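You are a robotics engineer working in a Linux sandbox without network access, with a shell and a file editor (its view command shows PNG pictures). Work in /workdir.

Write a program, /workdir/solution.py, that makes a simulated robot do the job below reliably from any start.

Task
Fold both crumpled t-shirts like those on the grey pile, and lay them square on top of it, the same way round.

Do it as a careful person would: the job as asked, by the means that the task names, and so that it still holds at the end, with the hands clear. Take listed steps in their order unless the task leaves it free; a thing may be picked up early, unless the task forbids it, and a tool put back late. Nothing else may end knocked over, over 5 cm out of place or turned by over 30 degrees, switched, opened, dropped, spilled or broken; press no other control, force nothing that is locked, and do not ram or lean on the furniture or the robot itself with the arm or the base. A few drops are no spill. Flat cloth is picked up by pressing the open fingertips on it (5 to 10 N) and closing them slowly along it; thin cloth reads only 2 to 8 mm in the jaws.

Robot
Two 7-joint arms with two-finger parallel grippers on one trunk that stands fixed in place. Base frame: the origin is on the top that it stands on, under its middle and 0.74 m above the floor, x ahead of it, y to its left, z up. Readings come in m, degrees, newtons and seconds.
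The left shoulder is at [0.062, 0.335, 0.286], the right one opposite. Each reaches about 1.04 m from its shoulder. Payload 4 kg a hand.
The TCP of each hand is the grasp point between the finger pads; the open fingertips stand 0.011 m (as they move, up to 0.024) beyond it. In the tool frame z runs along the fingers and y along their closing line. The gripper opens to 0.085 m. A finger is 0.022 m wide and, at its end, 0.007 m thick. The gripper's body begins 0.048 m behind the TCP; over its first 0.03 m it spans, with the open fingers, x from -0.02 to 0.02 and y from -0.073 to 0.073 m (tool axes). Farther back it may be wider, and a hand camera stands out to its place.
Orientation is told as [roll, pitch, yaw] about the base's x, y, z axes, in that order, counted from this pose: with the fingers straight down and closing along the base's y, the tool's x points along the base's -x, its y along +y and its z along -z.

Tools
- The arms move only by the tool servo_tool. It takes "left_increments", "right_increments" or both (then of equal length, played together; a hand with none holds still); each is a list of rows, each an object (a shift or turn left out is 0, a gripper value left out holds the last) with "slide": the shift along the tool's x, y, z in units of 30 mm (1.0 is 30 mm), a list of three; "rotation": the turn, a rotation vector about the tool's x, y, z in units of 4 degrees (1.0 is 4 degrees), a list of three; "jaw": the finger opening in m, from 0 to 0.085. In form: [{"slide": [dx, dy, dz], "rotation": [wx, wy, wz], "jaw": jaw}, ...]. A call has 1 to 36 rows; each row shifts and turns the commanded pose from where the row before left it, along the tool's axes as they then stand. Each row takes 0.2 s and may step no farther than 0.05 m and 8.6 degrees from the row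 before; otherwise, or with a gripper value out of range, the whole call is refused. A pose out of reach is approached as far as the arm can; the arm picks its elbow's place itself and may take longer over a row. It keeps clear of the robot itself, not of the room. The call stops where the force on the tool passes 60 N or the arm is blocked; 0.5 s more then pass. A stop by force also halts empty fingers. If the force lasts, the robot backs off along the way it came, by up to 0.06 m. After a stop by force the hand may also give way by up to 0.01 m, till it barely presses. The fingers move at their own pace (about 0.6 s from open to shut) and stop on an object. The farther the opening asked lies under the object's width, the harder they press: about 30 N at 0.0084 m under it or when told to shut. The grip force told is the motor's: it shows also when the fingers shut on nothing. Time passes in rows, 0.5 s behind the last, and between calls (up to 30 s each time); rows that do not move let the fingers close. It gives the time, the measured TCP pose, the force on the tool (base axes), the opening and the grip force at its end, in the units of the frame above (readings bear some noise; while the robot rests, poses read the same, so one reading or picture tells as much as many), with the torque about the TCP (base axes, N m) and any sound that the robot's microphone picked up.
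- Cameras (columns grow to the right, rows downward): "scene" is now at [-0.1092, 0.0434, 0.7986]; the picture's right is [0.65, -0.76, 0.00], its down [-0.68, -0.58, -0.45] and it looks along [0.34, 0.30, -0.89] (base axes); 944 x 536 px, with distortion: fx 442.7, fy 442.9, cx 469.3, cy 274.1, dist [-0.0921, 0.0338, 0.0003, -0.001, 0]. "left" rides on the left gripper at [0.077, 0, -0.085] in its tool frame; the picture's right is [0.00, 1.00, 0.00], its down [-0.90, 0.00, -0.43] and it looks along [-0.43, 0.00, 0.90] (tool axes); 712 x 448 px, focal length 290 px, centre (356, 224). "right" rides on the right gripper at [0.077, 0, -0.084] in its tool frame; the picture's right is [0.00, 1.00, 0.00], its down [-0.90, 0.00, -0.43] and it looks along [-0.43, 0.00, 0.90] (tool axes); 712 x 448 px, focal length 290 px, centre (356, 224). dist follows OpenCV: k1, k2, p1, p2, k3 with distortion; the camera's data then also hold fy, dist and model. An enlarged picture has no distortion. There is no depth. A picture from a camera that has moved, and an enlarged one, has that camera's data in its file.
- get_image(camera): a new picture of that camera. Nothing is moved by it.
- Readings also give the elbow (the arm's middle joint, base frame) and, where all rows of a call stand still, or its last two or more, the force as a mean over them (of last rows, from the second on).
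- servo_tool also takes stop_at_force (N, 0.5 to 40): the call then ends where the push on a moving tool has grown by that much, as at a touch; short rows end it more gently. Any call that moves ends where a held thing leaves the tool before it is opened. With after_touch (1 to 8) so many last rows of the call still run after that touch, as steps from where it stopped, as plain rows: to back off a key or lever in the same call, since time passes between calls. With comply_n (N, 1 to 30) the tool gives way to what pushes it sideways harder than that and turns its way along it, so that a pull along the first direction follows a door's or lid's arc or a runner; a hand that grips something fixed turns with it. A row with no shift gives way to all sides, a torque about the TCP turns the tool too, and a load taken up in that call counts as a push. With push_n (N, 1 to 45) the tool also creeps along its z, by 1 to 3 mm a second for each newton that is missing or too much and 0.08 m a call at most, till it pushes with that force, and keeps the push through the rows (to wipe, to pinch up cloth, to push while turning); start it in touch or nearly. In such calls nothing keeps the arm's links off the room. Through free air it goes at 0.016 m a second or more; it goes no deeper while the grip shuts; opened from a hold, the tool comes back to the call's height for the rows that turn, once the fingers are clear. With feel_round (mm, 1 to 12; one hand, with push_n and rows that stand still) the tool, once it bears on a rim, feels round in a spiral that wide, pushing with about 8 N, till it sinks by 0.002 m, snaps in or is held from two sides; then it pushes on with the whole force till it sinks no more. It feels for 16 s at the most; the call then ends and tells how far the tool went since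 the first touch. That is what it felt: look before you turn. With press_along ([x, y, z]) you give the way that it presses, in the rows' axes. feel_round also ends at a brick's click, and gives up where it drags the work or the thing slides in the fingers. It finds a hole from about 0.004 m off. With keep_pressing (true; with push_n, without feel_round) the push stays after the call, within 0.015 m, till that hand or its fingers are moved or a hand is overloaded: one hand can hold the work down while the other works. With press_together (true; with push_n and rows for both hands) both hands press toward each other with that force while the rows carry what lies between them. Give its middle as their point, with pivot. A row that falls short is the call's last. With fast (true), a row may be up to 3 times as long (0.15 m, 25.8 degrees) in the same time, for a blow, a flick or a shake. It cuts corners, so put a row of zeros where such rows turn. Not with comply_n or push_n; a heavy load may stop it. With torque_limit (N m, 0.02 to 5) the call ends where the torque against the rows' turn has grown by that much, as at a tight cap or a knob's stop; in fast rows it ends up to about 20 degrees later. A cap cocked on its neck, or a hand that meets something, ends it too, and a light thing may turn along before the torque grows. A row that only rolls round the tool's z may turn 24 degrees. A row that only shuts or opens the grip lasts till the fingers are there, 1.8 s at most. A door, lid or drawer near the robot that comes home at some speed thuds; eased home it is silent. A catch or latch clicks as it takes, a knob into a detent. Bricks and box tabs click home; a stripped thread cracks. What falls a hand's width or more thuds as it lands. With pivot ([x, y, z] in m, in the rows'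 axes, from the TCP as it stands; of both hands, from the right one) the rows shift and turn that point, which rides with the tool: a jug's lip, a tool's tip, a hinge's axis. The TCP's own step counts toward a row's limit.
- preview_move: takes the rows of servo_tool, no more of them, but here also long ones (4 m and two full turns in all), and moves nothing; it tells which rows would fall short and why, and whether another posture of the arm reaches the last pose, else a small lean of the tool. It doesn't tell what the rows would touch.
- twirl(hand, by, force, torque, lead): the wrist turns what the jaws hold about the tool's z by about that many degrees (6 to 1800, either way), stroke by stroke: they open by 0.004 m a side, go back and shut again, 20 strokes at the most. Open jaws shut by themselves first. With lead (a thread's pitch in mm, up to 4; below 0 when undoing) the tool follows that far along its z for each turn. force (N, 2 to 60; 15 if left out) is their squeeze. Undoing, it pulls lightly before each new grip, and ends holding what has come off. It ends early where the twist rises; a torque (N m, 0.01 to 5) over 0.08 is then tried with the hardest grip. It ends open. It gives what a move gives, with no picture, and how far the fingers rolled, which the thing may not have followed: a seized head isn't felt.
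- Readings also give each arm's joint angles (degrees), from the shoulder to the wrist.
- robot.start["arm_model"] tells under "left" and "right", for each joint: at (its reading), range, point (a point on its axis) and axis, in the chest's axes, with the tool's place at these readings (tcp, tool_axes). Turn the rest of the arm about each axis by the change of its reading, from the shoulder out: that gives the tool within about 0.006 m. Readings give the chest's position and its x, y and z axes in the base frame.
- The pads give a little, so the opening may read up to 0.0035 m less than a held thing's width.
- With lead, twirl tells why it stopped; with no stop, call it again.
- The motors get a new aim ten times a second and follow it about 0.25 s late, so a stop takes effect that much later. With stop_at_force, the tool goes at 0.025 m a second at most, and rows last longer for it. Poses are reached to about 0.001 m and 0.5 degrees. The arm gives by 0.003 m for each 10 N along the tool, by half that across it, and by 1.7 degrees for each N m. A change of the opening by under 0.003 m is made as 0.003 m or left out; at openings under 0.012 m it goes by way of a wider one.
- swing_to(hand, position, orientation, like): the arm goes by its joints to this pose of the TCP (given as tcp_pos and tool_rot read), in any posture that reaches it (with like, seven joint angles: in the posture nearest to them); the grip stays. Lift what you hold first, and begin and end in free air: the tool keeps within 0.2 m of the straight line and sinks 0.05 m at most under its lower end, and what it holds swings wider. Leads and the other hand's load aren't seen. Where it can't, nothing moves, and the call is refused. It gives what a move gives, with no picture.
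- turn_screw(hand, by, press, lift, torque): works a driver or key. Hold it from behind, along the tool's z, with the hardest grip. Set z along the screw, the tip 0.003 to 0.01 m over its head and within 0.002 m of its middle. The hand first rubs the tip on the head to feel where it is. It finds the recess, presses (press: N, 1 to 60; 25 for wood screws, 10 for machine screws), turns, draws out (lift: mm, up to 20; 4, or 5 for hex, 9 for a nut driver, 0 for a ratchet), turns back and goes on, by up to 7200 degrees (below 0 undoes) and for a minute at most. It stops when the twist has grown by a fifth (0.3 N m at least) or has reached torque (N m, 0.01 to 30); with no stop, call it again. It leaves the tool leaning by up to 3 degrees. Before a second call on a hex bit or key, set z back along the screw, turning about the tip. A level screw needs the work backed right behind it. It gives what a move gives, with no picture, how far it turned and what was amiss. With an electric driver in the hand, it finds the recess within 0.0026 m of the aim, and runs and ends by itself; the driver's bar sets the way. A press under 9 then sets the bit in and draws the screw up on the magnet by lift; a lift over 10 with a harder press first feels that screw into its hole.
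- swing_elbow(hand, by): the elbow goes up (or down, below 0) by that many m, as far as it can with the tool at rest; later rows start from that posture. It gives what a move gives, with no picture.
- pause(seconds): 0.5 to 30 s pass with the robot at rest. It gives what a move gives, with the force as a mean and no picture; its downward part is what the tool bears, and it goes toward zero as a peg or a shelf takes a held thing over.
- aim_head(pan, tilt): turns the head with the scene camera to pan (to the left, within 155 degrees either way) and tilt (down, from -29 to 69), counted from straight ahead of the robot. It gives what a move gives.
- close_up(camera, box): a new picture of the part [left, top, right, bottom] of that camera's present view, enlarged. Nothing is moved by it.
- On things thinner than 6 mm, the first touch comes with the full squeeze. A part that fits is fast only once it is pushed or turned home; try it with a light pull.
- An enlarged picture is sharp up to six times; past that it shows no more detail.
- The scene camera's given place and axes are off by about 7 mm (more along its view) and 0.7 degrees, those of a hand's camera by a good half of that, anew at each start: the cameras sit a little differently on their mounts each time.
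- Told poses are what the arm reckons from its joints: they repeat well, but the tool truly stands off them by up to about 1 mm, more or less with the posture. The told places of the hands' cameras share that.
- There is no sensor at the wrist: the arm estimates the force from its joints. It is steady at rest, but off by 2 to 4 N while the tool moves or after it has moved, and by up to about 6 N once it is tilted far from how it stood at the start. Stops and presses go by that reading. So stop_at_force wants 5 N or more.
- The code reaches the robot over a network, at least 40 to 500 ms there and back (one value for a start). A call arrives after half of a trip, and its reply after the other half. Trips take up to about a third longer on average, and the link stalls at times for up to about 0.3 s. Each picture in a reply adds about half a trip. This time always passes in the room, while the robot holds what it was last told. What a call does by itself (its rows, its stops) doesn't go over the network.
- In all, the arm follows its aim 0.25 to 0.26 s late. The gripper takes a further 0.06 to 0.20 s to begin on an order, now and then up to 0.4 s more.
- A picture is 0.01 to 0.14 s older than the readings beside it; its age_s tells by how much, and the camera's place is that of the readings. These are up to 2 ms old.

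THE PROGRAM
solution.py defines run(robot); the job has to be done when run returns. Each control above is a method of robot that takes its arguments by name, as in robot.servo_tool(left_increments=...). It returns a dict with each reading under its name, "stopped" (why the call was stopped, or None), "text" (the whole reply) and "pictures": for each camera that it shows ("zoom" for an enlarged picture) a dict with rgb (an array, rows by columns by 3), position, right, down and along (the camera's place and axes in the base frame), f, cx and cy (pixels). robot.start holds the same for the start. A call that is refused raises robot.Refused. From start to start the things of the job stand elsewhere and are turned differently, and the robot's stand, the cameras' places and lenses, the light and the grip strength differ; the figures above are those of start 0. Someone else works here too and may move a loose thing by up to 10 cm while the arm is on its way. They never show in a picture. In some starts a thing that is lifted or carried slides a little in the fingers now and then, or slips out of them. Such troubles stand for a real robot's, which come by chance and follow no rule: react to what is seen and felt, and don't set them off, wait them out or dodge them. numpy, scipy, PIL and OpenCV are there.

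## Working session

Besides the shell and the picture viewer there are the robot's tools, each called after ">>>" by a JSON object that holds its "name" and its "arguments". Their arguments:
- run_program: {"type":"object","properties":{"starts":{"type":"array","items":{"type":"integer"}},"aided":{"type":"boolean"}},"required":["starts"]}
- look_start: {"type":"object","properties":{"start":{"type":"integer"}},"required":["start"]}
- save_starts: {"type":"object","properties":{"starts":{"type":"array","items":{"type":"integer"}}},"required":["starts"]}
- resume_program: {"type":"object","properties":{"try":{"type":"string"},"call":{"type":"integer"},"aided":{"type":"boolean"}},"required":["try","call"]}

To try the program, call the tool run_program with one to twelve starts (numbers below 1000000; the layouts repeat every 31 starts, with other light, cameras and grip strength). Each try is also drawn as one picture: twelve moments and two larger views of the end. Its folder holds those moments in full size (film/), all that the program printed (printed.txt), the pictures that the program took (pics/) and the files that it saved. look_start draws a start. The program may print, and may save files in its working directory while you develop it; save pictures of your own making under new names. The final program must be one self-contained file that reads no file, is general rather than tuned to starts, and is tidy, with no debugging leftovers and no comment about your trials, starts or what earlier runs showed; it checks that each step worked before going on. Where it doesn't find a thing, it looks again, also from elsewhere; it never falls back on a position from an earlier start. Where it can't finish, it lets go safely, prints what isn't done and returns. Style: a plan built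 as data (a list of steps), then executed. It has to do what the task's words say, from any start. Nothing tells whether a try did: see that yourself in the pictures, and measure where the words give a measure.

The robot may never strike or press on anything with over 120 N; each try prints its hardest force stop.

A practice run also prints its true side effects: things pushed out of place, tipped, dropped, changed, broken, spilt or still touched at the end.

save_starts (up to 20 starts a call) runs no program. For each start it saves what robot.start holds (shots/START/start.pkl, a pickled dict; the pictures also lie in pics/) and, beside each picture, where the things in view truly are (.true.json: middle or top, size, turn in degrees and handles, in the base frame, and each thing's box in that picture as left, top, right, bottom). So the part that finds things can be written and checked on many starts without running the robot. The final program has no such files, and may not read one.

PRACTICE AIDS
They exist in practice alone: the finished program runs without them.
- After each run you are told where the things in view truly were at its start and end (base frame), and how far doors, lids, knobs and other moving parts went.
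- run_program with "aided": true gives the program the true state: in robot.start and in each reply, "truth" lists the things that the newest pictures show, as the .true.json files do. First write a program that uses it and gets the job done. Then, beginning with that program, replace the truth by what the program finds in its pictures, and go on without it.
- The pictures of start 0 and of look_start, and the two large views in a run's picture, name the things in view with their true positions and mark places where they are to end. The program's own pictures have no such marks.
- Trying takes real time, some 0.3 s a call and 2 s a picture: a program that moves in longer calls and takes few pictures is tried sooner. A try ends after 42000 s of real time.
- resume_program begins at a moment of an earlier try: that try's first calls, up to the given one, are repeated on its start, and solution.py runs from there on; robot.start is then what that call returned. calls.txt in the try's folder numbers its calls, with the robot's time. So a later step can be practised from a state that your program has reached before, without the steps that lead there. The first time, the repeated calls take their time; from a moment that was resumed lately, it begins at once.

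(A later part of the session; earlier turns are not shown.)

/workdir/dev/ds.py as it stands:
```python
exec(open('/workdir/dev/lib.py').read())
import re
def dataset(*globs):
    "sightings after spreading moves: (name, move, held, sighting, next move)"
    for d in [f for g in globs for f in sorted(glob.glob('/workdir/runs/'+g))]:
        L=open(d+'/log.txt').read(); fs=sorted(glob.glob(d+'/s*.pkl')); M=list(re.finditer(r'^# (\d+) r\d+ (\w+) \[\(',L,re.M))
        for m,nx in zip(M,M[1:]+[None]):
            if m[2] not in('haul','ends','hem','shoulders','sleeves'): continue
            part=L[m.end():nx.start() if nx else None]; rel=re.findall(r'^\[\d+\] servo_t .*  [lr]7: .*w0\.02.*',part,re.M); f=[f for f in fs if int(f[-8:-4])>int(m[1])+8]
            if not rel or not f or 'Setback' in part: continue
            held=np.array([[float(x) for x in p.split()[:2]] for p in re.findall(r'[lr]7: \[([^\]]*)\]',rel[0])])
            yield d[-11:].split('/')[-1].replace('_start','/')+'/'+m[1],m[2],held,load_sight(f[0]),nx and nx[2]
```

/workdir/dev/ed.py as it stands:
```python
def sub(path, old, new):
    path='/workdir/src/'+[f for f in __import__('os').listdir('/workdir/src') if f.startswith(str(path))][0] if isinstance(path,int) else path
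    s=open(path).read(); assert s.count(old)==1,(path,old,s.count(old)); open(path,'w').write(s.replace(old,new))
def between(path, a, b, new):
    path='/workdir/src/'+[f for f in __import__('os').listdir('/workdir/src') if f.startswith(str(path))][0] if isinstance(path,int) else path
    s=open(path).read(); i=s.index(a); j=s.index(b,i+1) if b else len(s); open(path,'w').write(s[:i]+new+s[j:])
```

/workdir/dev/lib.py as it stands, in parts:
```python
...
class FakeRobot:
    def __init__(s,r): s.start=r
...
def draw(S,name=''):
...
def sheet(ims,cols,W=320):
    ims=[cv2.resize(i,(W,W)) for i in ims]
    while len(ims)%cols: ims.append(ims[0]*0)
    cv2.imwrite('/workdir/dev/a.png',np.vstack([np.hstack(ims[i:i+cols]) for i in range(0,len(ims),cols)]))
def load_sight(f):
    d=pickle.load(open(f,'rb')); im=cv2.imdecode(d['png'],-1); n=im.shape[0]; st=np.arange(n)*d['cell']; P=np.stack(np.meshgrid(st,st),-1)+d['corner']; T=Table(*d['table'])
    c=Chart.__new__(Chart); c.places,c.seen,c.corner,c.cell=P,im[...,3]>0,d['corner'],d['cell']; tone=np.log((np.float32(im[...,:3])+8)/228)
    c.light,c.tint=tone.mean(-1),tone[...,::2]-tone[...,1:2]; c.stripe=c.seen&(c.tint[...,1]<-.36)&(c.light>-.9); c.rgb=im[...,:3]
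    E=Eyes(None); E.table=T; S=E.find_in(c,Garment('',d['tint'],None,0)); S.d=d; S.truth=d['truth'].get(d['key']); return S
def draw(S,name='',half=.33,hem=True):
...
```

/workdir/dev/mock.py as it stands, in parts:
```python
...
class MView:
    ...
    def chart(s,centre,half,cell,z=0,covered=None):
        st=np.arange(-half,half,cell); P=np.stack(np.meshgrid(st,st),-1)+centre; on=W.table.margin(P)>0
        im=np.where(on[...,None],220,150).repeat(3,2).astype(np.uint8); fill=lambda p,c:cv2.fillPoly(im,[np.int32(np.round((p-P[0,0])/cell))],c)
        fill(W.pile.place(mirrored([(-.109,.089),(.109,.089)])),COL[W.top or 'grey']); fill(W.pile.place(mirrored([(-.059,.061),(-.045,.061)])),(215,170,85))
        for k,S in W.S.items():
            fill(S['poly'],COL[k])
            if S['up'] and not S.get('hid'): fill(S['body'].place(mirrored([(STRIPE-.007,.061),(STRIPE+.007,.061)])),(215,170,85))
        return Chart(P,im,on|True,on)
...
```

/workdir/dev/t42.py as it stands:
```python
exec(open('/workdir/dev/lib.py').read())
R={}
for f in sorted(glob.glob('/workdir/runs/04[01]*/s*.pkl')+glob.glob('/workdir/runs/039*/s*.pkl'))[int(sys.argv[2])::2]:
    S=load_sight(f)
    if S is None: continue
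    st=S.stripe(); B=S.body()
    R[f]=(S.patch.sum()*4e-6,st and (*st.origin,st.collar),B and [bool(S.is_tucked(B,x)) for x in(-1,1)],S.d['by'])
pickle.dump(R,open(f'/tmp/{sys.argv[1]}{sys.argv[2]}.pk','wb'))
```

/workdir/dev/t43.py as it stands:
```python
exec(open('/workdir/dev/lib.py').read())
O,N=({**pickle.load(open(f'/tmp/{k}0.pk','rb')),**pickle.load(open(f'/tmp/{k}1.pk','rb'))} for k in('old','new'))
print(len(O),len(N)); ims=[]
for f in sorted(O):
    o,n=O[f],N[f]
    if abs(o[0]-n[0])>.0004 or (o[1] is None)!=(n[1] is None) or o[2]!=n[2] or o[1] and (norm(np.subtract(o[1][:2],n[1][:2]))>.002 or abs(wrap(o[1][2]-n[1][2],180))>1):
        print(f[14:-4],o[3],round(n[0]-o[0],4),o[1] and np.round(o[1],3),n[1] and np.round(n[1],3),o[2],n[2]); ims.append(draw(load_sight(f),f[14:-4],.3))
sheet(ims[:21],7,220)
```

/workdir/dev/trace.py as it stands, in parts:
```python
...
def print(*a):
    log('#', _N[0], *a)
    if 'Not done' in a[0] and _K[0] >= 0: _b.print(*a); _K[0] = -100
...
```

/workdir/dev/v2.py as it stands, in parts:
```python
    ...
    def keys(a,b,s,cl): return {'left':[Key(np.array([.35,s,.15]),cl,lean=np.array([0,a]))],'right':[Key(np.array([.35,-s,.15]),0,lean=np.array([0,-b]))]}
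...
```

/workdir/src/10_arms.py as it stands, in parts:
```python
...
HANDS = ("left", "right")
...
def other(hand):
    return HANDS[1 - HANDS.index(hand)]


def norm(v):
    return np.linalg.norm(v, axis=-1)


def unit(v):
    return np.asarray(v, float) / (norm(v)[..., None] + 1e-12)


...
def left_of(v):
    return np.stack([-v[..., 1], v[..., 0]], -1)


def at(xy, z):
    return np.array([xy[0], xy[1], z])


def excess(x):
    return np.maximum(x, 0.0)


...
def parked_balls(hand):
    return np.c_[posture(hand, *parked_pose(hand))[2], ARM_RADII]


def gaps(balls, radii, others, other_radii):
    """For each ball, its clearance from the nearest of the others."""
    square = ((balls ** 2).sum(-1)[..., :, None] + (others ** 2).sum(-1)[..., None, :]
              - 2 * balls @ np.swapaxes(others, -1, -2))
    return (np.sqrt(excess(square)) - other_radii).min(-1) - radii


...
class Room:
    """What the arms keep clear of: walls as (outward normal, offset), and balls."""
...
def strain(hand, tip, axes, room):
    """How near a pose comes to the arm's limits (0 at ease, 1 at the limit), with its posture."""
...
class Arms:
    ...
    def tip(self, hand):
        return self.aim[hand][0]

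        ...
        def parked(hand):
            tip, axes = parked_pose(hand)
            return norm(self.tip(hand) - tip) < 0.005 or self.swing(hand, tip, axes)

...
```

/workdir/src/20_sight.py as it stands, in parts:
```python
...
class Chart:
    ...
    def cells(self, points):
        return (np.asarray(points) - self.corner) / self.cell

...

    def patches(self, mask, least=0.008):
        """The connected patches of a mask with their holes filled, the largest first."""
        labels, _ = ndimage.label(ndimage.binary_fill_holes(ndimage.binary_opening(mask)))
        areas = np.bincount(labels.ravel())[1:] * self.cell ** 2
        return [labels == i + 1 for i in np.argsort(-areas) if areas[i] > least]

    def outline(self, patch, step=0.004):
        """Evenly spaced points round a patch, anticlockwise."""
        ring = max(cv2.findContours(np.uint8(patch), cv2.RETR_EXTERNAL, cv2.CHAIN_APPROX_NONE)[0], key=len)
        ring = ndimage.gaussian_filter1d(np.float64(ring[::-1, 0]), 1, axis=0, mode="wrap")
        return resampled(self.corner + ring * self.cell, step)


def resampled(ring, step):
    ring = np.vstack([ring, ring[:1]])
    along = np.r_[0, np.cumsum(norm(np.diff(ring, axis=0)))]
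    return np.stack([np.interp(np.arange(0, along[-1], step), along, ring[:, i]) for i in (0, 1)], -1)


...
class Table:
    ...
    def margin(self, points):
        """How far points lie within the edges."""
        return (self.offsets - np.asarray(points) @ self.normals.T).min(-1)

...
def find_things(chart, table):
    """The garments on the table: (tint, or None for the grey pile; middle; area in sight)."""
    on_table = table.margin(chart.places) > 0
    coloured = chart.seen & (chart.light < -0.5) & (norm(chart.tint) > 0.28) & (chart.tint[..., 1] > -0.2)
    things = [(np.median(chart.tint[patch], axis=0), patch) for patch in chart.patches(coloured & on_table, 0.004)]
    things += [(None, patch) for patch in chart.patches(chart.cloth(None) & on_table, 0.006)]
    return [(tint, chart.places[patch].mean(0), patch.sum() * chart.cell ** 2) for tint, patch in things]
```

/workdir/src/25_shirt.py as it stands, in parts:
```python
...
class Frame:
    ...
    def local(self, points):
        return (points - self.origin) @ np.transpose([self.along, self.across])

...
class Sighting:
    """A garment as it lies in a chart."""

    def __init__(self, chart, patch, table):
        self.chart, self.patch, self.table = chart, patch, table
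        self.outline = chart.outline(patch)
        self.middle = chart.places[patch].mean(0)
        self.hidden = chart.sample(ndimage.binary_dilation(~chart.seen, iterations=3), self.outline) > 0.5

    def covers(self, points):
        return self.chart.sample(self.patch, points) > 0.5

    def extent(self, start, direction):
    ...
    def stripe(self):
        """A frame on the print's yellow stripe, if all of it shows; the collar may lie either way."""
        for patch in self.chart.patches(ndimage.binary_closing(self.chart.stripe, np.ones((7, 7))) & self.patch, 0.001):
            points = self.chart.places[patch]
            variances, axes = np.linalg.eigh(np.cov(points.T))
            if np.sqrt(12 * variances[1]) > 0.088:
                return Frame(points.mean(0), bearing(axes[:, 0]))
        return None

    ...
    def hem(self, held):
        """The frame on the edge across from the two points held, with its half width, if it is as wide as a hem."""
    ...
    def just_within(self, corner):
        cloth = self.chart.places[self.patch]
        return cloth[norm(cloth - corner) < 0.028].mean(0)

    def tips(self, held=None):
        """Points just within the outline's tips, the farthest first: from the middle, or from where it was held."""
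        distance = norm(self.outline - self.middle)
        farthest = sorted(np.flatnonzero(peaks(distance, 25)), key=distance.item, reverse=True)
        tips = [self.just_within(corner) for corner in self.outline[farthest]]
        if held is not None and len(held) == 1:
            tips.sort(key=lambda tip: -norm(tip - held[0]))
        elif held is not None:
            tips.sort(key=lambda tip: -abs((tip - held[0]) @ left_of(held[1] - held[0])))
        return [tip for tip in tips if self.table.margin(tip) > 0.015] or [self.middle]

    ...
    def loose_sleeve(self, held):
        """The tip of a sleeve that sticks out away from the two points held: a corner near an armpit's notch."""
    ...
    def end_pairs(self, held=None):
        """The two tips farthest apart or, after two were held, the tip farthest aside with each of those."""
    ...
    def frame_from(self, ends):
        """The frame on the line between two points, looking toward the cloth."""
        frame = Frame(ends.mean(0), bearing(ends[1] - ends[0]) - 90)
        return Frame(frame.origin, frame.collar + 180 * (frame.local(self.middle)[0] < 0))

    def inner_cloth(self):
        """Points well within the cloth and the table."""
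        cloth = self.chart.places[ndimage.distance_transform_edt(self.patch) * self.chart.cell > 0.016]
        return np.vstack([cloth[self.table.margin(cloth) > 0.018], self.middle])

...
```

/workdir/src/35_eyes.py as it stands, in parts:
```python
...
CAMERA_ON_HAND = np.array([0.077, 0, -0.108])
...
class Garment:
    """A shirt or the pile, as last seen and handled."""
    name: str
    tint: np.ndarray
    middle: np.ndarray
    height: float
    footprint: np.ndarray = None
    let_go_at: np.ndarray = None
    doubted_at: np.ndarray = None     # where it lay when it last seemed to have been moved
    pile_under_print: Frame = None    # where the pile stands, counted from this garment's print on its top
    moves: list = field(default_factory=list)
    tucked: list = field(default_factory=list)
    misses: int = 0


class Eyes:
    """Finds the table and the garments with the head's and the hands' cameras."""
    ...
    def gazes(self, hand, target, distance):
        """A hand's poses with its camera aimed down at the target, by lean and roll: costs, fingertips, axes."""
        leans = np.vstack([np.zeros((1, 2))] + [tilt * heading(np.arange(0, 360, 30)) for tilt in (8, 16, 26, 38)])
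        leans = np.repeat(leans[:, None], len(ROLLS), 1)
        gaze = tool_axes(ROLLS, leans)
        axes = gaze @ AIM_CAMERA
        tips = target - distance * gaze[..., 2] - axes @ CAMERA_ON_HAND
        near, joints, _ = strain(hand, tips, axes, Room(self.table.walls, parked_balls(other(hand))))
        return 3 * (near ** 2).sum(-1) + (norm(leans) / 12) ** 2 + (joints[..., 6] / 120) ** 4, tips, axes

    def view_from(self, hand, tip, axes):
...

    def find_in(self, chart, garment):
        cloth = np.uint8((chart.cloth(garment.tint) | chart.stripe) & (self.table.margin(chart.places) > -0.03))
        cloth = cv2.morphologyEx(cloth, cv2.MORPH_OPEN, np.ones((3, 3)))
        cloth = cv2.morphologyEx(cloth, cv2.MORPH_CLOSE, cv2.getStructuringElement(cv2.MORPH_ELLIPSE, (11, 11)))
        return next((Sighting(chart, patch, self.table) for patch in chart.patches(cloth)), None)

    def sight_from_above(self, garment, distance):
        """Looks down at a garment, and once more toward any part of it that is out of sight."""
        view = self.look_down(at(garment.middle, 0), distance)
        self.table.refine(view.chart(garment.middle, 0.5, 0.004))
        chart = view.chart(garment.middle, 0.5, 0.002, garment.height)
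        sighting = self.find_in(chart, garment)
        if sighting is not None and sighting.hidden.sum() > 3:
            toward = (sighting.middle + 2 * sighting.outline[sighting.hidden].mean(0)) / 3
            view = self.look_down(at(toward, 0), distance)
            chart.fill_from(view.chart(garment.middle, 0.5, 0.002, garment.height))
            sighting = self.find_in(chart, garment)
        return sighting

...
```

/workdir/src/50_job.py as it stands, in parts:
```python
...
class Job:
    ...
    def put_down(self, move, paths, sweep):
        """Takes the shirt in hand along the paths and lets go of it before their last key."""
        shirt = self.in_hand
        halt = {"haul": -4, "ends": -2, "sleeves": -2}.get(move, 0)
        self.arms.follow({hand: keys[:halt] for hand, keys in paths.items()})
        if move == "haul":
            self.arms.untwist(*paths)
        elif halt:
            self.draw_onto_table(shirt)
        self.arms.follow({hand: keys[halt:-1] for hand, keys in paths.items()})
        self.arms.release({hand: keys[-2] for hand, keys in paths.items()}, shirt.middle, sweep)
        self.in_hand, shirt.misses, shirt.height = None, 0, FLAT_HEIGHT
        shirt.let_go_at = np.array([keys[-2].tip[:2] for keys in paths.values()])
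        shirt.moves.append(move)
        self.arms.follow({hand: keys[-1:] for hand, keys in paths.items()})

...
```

```bash
cd /workdir && export OMP_NUM_THREADS=1 && sed -i "s#glob.glob('/workdir/runs/04\[01\]\*/s\*.pkl')+glob.glob('/workdir/runs/039\*/s\*.pkl')#glob.glob('/workdir/runs/04*/s*.pkl')#" dev/t42.py && (python3 dev/t42.py old 0 & python3 dev/t42.py old 1; wait); cat > /tmp/e1.py <<'EOF'
exec(open('dev/ed.py').read())
between(35,"    def find_in(","    def sight_from_above",'''    def find_in(self, chart, garment):
        cloth = ndimage.binary_opening(chart.cloth(garment.tint) | chart.stripe, np.ones((3, 3)))
        cloth &= self.table.margin(chart.places) > -0.03
        cloth = closed(cloth, 11) | closed(cloth, 21) & (chart.distance_from(chart.stripe & cloth) < 0.03)
        return next((Sighting(chart, patch, self.table, garment.tint) for patch in chart.patches(cloth)), None)

''')
sub(20,'''    def patches(self, mask, least=0.008):''','''    def coloured_cloth(self):
        return self.seen & (self.light < -0.5) & (norm(self.tint) > 0.28) & (self.tint[..., 1] > -0.2)

    def distance_from(self, mask):
        return cv2.distanceTransform(np.uint8(~mask), cv2.DIST_L2, 5) * self.cell

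    def patches(self, mask, least=0.008):''')
sub(20,'''    coloured = chart.seen & (chart.light < -0.5) & (norm(chart.tint) > 0.28) & (chart.tint[..., 1] > -0.2)
    things = [(np.median(chart.tint[patch], axis=0), patch) for patch in chart.patches(coloured & on_table, 0.004)]
''','''    things = [(np.median(chart.tint[patch], axis=0), patch)
              for patch in chart.patches(chart.coloured_cloth() & on_table, 0.004)]
''')
sub(20,'''def resampled(ring, step):''','''def closed(mask, cells):
    """The mask with its gaps of up to so many cells bridged."""
    disc = cv2.getStructuringElement(cv2.MORPH_ELLIPSE, (cells, cells))
    return cv2.morphologyEx(np.uint8(mask), cv2.MORPH_CLOSE, disc) > 0


def resampled(ring, step):''')
sub(25,"ndimage.binary_closing(self.chart.stripe, np.ones((7, 7)))","closed(self.chart.stripe, 9)")
sub(25,'''    def __init__(self, chart, patch, table):''','''    def __init__(self, chart, patch, table, tint):''')
sub(25,'''iterations=3), self.outline) > 0.5
''','''iterations=3), self.outline) > 0.5
        others = ndimage.binary_opening(chart.coloured_cloth() & ~chart.cloth(tint) & ~patch, iterations=4)
        apart = chart.distance_from(others & (table.margin(chart.places) > 0))
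        self.free = patch & (apart >= min(0.05, apart[patch].max() / 2))  # where a pinch takes no other shirt along
''')
sub(25,'''        cloth = self.chart.places[self.patch]
        return cloth[norm(cloth - corner) < 0.028].mean(0)''','''        cloth = self.chart.places[self.free]
        return cloth[norm(cloth - corner) < norm(cloth - corner).min() + 0.028].mean(0)''')
sub(25,"self.chart.places[ndimage.distance_transform_edt(self.patch) * self.chart.cell > 0.016]","self.chart.places[self.free & (self.chart.distance_from(~self.patch) > 0.016)]")
sub(35,'''        near, joints, _ = strain(hand, tips, axes, Room(self.table.walls, parked_balls(other(hand))))
        return 3 * (near ** 2).sum(-1) + (norm(leans) / 12) ** 2 + (joints[..., 6] / 120) ** 4, tips, axes
''','''        parked = parked_balls(other(hand))
        near, joints, _ = strain(hand, tips, axes, Room(self.table.walls, parked))
        sight_lines = target - np.linspace(0.1, distance, 8)[:, None] * gaze[..., None, :, 2]
        hiding = excess(0.06 - gaps(sight_lines, 0, parked[:, :3], parked[:, 3]).min(-1)) / 0.015
        return 3 * (near ** 2).sum(-1) + hiding ** 2 + (norm(leans) / 12) ** 2 + (joints[..., 6] / 120) ** 4, tips, axes
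''')
EOF
python3 /tmp/e1.py; (python3 dev/t42.py new 0 & python3 dev/t42.py new 1; wait);  python3 dev/t43.py | grep -v " spread \| make_room "| cut -c1-170; cat > /tmp/g.py <<'EOF'
exec(open('/workdir/dev/lib.py').read())
S=load_sight('/workdir/runs/044_start161/s0290.pkl'); print(S.tips(), S.end_pairs())
E=Eyes(None); E.table=S.table
for t in [(0,-.48),(.08,-.5),(.13,-.49),(.2,-.47),(.25,-.2),(.25,-.1),(.25,0),(.25,.15),(-.2,.52),(0,.52),(.1,.5),(-.2,-.5)]:
    o=[]
    for h in HANDS:
        c,tips,ax=E.gazes(h,at(t,0),.6); i=np.unravel_index(c.argmin(),c.shape); o+=[h[0],round(c[i],1),(tips[i]+ax[i]@CAMERA_ON_HAND).round(2)]
    print(t,*o)
n=0
for f in sorted(glob.glob('/workdir/runs/04[14]*/s*.pkl')):
    S=load_sight(f)
    if S.d['by'] in('spread','make_room','take_off') and S.free.sum()<S.patch.sum(): print(f[14:],S.d['by'],round(S.free.sum()/S.patch.sum(),2),end='; ')
EOF
python3 /tmp/g.py
```

```text
1518 1518
044_start129/s0169 tuck_sides 0.0028 [  0.26    0.111 -95.17 ] [  0.26    0.111 -95.172] None [True, True]
044_start72/s0180 tuck_sides 0.0031 [  0.239   0.084 -89.524] [  0.239   0.084 -89.524] None [True, True]
044_start80/s0568 stack 0.0007 None None None None
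044_start89/s0596 tuck_sides 0.0033 [  0.308  -0.253 -91.596] [  0.308  -0.253 -91.655] None [False, True]
[array([ 0.208, -0.342]), array([ 0.306, -0.005]), array([ 0.21 , -0.008])] [array([[ 0.208, -0.342],
       [ 0.306, -0.005]])]
(0, -0.48) l 2.6 [-0.08 -0.34  0.58] r 3.9 [-0.   -0.56  0.59]
(0.08, -0.5) l 7.3 [-0.   -0.36  0.58] r 4.1 [ 0.15 -0.54  0.59]
(0.13, -0.49) l 4.7 [ 0.26 -0.26  0.54] r 3.4 [ 0.17 -0.56  0.59]
(0.2, -0.47) l 4.7 [ 0.2  -0.21  0.54] r 2.4 [ 0.24 -0.54  0.59]
(0.25, -0.2) l 0.0 [ 0.25 -0.2   0.6 ] r 1.5 [ 0.32 -0.16  0.59]
(0.25, -0.1) l 0.0 [ 0.25 -0.1   0.6 ] r 0.6 [ 0.25 -0.1   0.6 ]
(0.25, 0) l 0.0 [0.25 0.   0.6 ] r 0.0 [0.25 0.   0.6 ]
(0.25, 0.15) l 0.9 [0.29 0.08 0.59] r 0.0 [0.25 0.15 0.6 ]
(-0.2, 0.52) l 0.3 [-0.2   0.52  0.6 ] r 4.7 [-0.07  0.29  0.54]
(0, 0.52) l 2.3 [-0.04  0.59  0.59] r 2.5 [-0.    0.35  0.58]
(0.1, 0.5) l 3.3 [0.1  0.58 0.59] r 5.6 [0.23 0.27 0.54]
(-0.2, -0.5) l 2.7 [-0.12 -0.36  0.58] r 0.4 [-0.2 -0.5  0.6]
041_start63/s0048.pkl make_room 0.97; 041_start74/s0055.pkl make_room 0.99; 041_start74/s0233.pkl spread 0.98; 044_start161/s0290.pkl spread 0.95; 044_start66/s0094.pkl spread 1.0; 044_start71/s0055.pkl make_room 0.87; 044_start71/s0069.pkl make_room 0.99; 044_start71/s0071.pkl spread 0.98; 044_start88/s0114.pkl spread 1.0; 
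```

```bash
cd /workdir && export OMP_NUM_THREADS=1; grep "sight tea" runs/044_start193/log.txt | head -5 | tr '\n' ' '; python3 dev/seq.py 9 200 044_start193:60:560 044_start72:430:620
```

```text
  sight tea [0.08  0.629] 0 None   sight tea [0.086 0.636] 0 None   sight tea [0.165 0.136] 17 None   sight tea [0.165 0.146] 0 None   sight tea [0.185 0.   ] 0 None 27
```

View /workdir/dev/a.png

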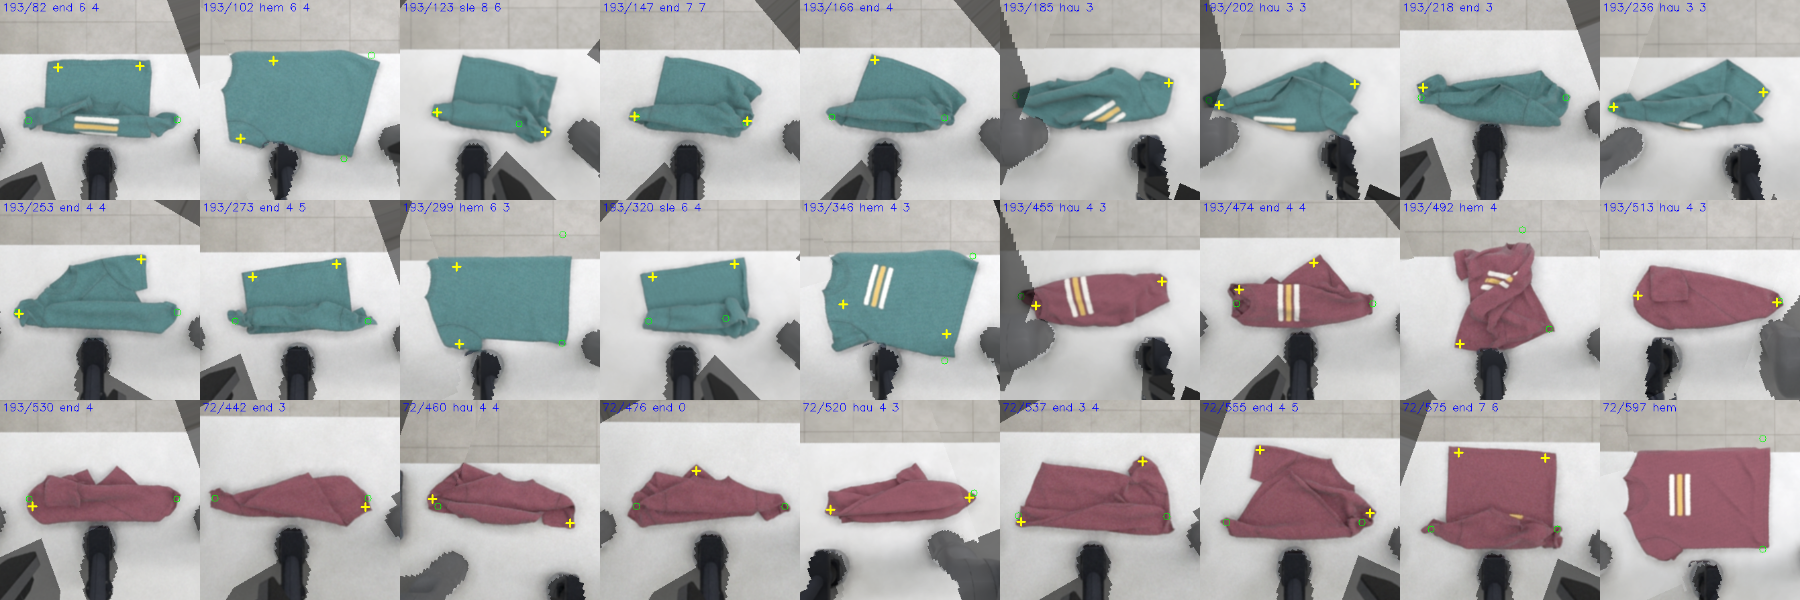

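```bash
cd /workdir && export OMP_NUM_THREADS=1; cat > /tmp/g.py <<'EOF'
exec(open('/workdir/dev/ds.py').read())
ims=[];n=0
for g in('039*','040*','041*','044*'):
  for name,mv,held,S,nx in dataset(g):
    if mv not in('ends','sleeves') or S.hem(held) or S.loose_sleeve(held) is not None: continue
    n+=1; F=S.frame_from(held); old=S.tips(held)[0]; new=S.just_within(S.outline[F.local(S.outline)[:,0].argmax()])
    if norm(old-new)<.03: continue
    c=S.chart; P=lambda p:tuple(np.round(c.cells(p)).astype(int).tolist()); c.rgb=np.ascontiguousarray(c.rgb)
    cv2.drawMarker(c.rgb,P(old),(255,255,0),0,12,2); cv2.drawMarker(c.rgb,P(new),(255,0,255),1,12,2)
    ims.append(draw(S,name+' %.0f'%(F.local(old)[0]*1000),.3))
print(n,len(ims)); sheet(ims[:27],9,180)
EOF
python3 /tmp/g.py
```

```text
39 15
```

View /workdir/dev/a.png

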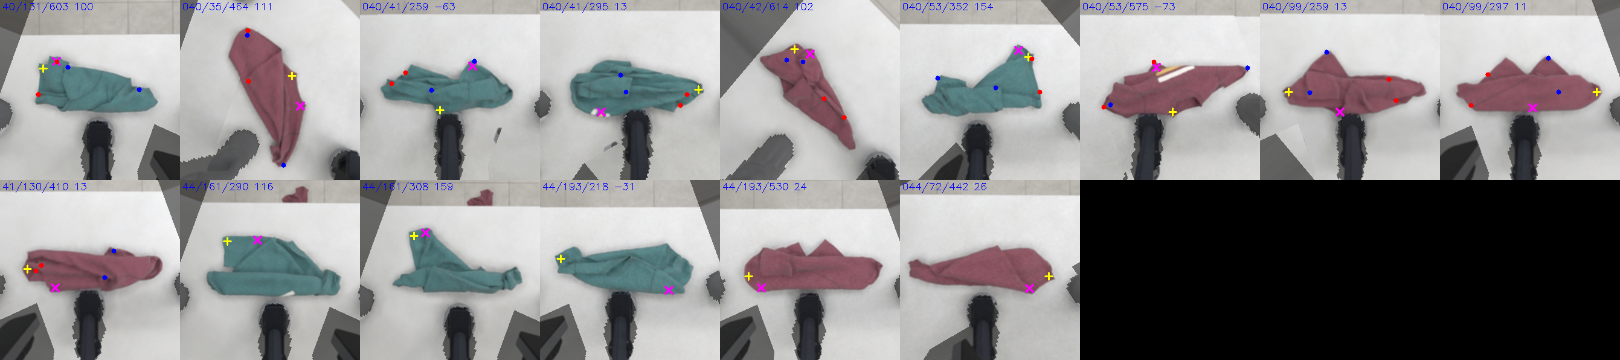

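```bash
cd /workdir && export OMP_NUM_THREADS=1; cat > /tmp/e1.py <<'EOF'
exec(open('dev/ed.py').read())
sub(25,'''            tips.sort(key=lambda tip: -abs((tip - held[0]) @ left_of(held[1] - held[0])))
''','''            trailing = left_of(unit(held[1] - held[0]))
            tips.sort(key=lambda tip: -tip @ trailing)
            hindmost = self.just_within(self.outline[np.argmax(self.outline @ trailing)])
            if (hindmost - tips[0]) @ trailing > 0.025:
                tips.insert(0, hindmost)
''')
sub(50,'''        shirt.let_go_at = np.array([keys[-2].tip[:2] for keys in paths.values()])
''','''        ends = np.array([keys[-2].tip[:2] for keys in paths.values()])
        shirt.let_go_at = ends if left_of(ends[-1] - ends[0]) @ (shirt.middle - ends[0]) > 0 else ends[::-1]
''')
sub(35,'''    let_go_at: np.ndarray = None
''','''    let_go_at: np.ndarray = None      # one point, or two with the cloth trailing to the left of their line
''')
sub('/tmp/g.py',"old=S.tips(held)[0]; new=S.just_within(S.outline[F.local(S.outline)[:,0].argmax()])","old=max(S.tips(),key=lambda t:abs(F.local(t)[0])); new=S.tips(held if left_of(held[1]-held[0])@(S.middle+[.05,0]-held[0])>0 else held[::-1])[0]")
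EOF
python3 /tmp/e1.py; python3 /tmp/g.py; grep -n "moved" -B8 runs/044_start193/log.txt | cut -c1-130 | head -12
```

```text
39 10
41-[36] servo_t r1/229 t149.9  l1: [0.5  0.33 0.3 ] F[-1  0  0] w0.0355 q[ 0 18  0 82  0 80  0]
42-[37] swing_t r3/232 t155.4  l0: [ 0.223 -0.108  0.158] F[1 1 0] w0.0355 q[ 69  28  -1  93   1  58 -96]
43-[38] preview r0/232 tNone 
44-[39] get_ima r1/233 tNone 
45-[40] servo_t r3/236 t156.9  l4: [ 0.223 -0.109  0.028] F[0 1 1] w0.0355 q[ 69  40  -1 101   1  39 -96]
46-[41] servo_t r145/382 t166.4  l14: [ 0.223 -0.108  0.023] F[ 0  1 -2] w0.0019 q[ 69  41  -1 101   1  38 -96]
47-[42] servo_t r84/465 t174.2  l36: [0.106 0.671 0.599] F[ 0  0 -2] w0.0019 q[ 16 -19  54  55  31 113 -73]
48-[43] servo_t r32/497 t177.1  l11: [-0.219  0.931  0.499] F[ 0  1 -2] w0.0019 q[ 36 -41  94  41  60  91 -59]
49:#  REFUSED swing_to the robot refused a move: it found no way there; nothing moved {'position': array([-0.22,  0.92,  0.52]), '
--
79-# 69 r1073 ends [('rl', 13.3, 0.8), ('rl', 13.3, 0.8)]
80-[70] swing_t r7/1080 t262.5  r0: [ 0.5  -0.33  0.3 ] F[-3  1  0] w0.0851 q[ 0 18  1 82  0 80  0]
```

View /workdir/dev/a.png

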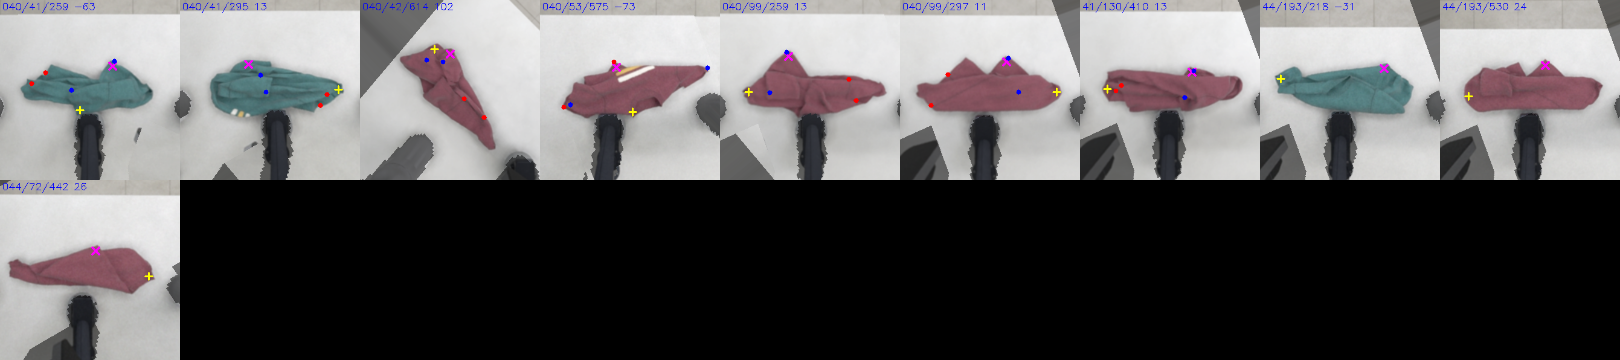

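```bash
cd /workdir && wc -l src/*.py && awk 'length>120{print FILENAME": "FNR}' src/*.py; cat dev/build.sh; grep -n "raise_elbow" -r dev src | head; python3 -m pyflakes --version
```

```text
  447 src/10_arms.py
  202 src/20_sight.py
  245 src/25_shirt.py
  146 src/30_moves.py
  157 src/35_eyes.py
  218 src/40_places.py
  436 src/50_job.py
 1851 total
#!/bin/bash
# build.sh [variant]
cd /workdir; cat src/*.py dev/trace.py ${1:+dev/keytab.py dev/$1.py} > solution.py; python3 -m py_compile solution.py; rm -rf __pycache__; date
dev/mock.py:96:_re=Arms.raise_elbow
dev/mock.py:98:Arms.raise_elbow=re_
python3.13: No module named pyflakes
```

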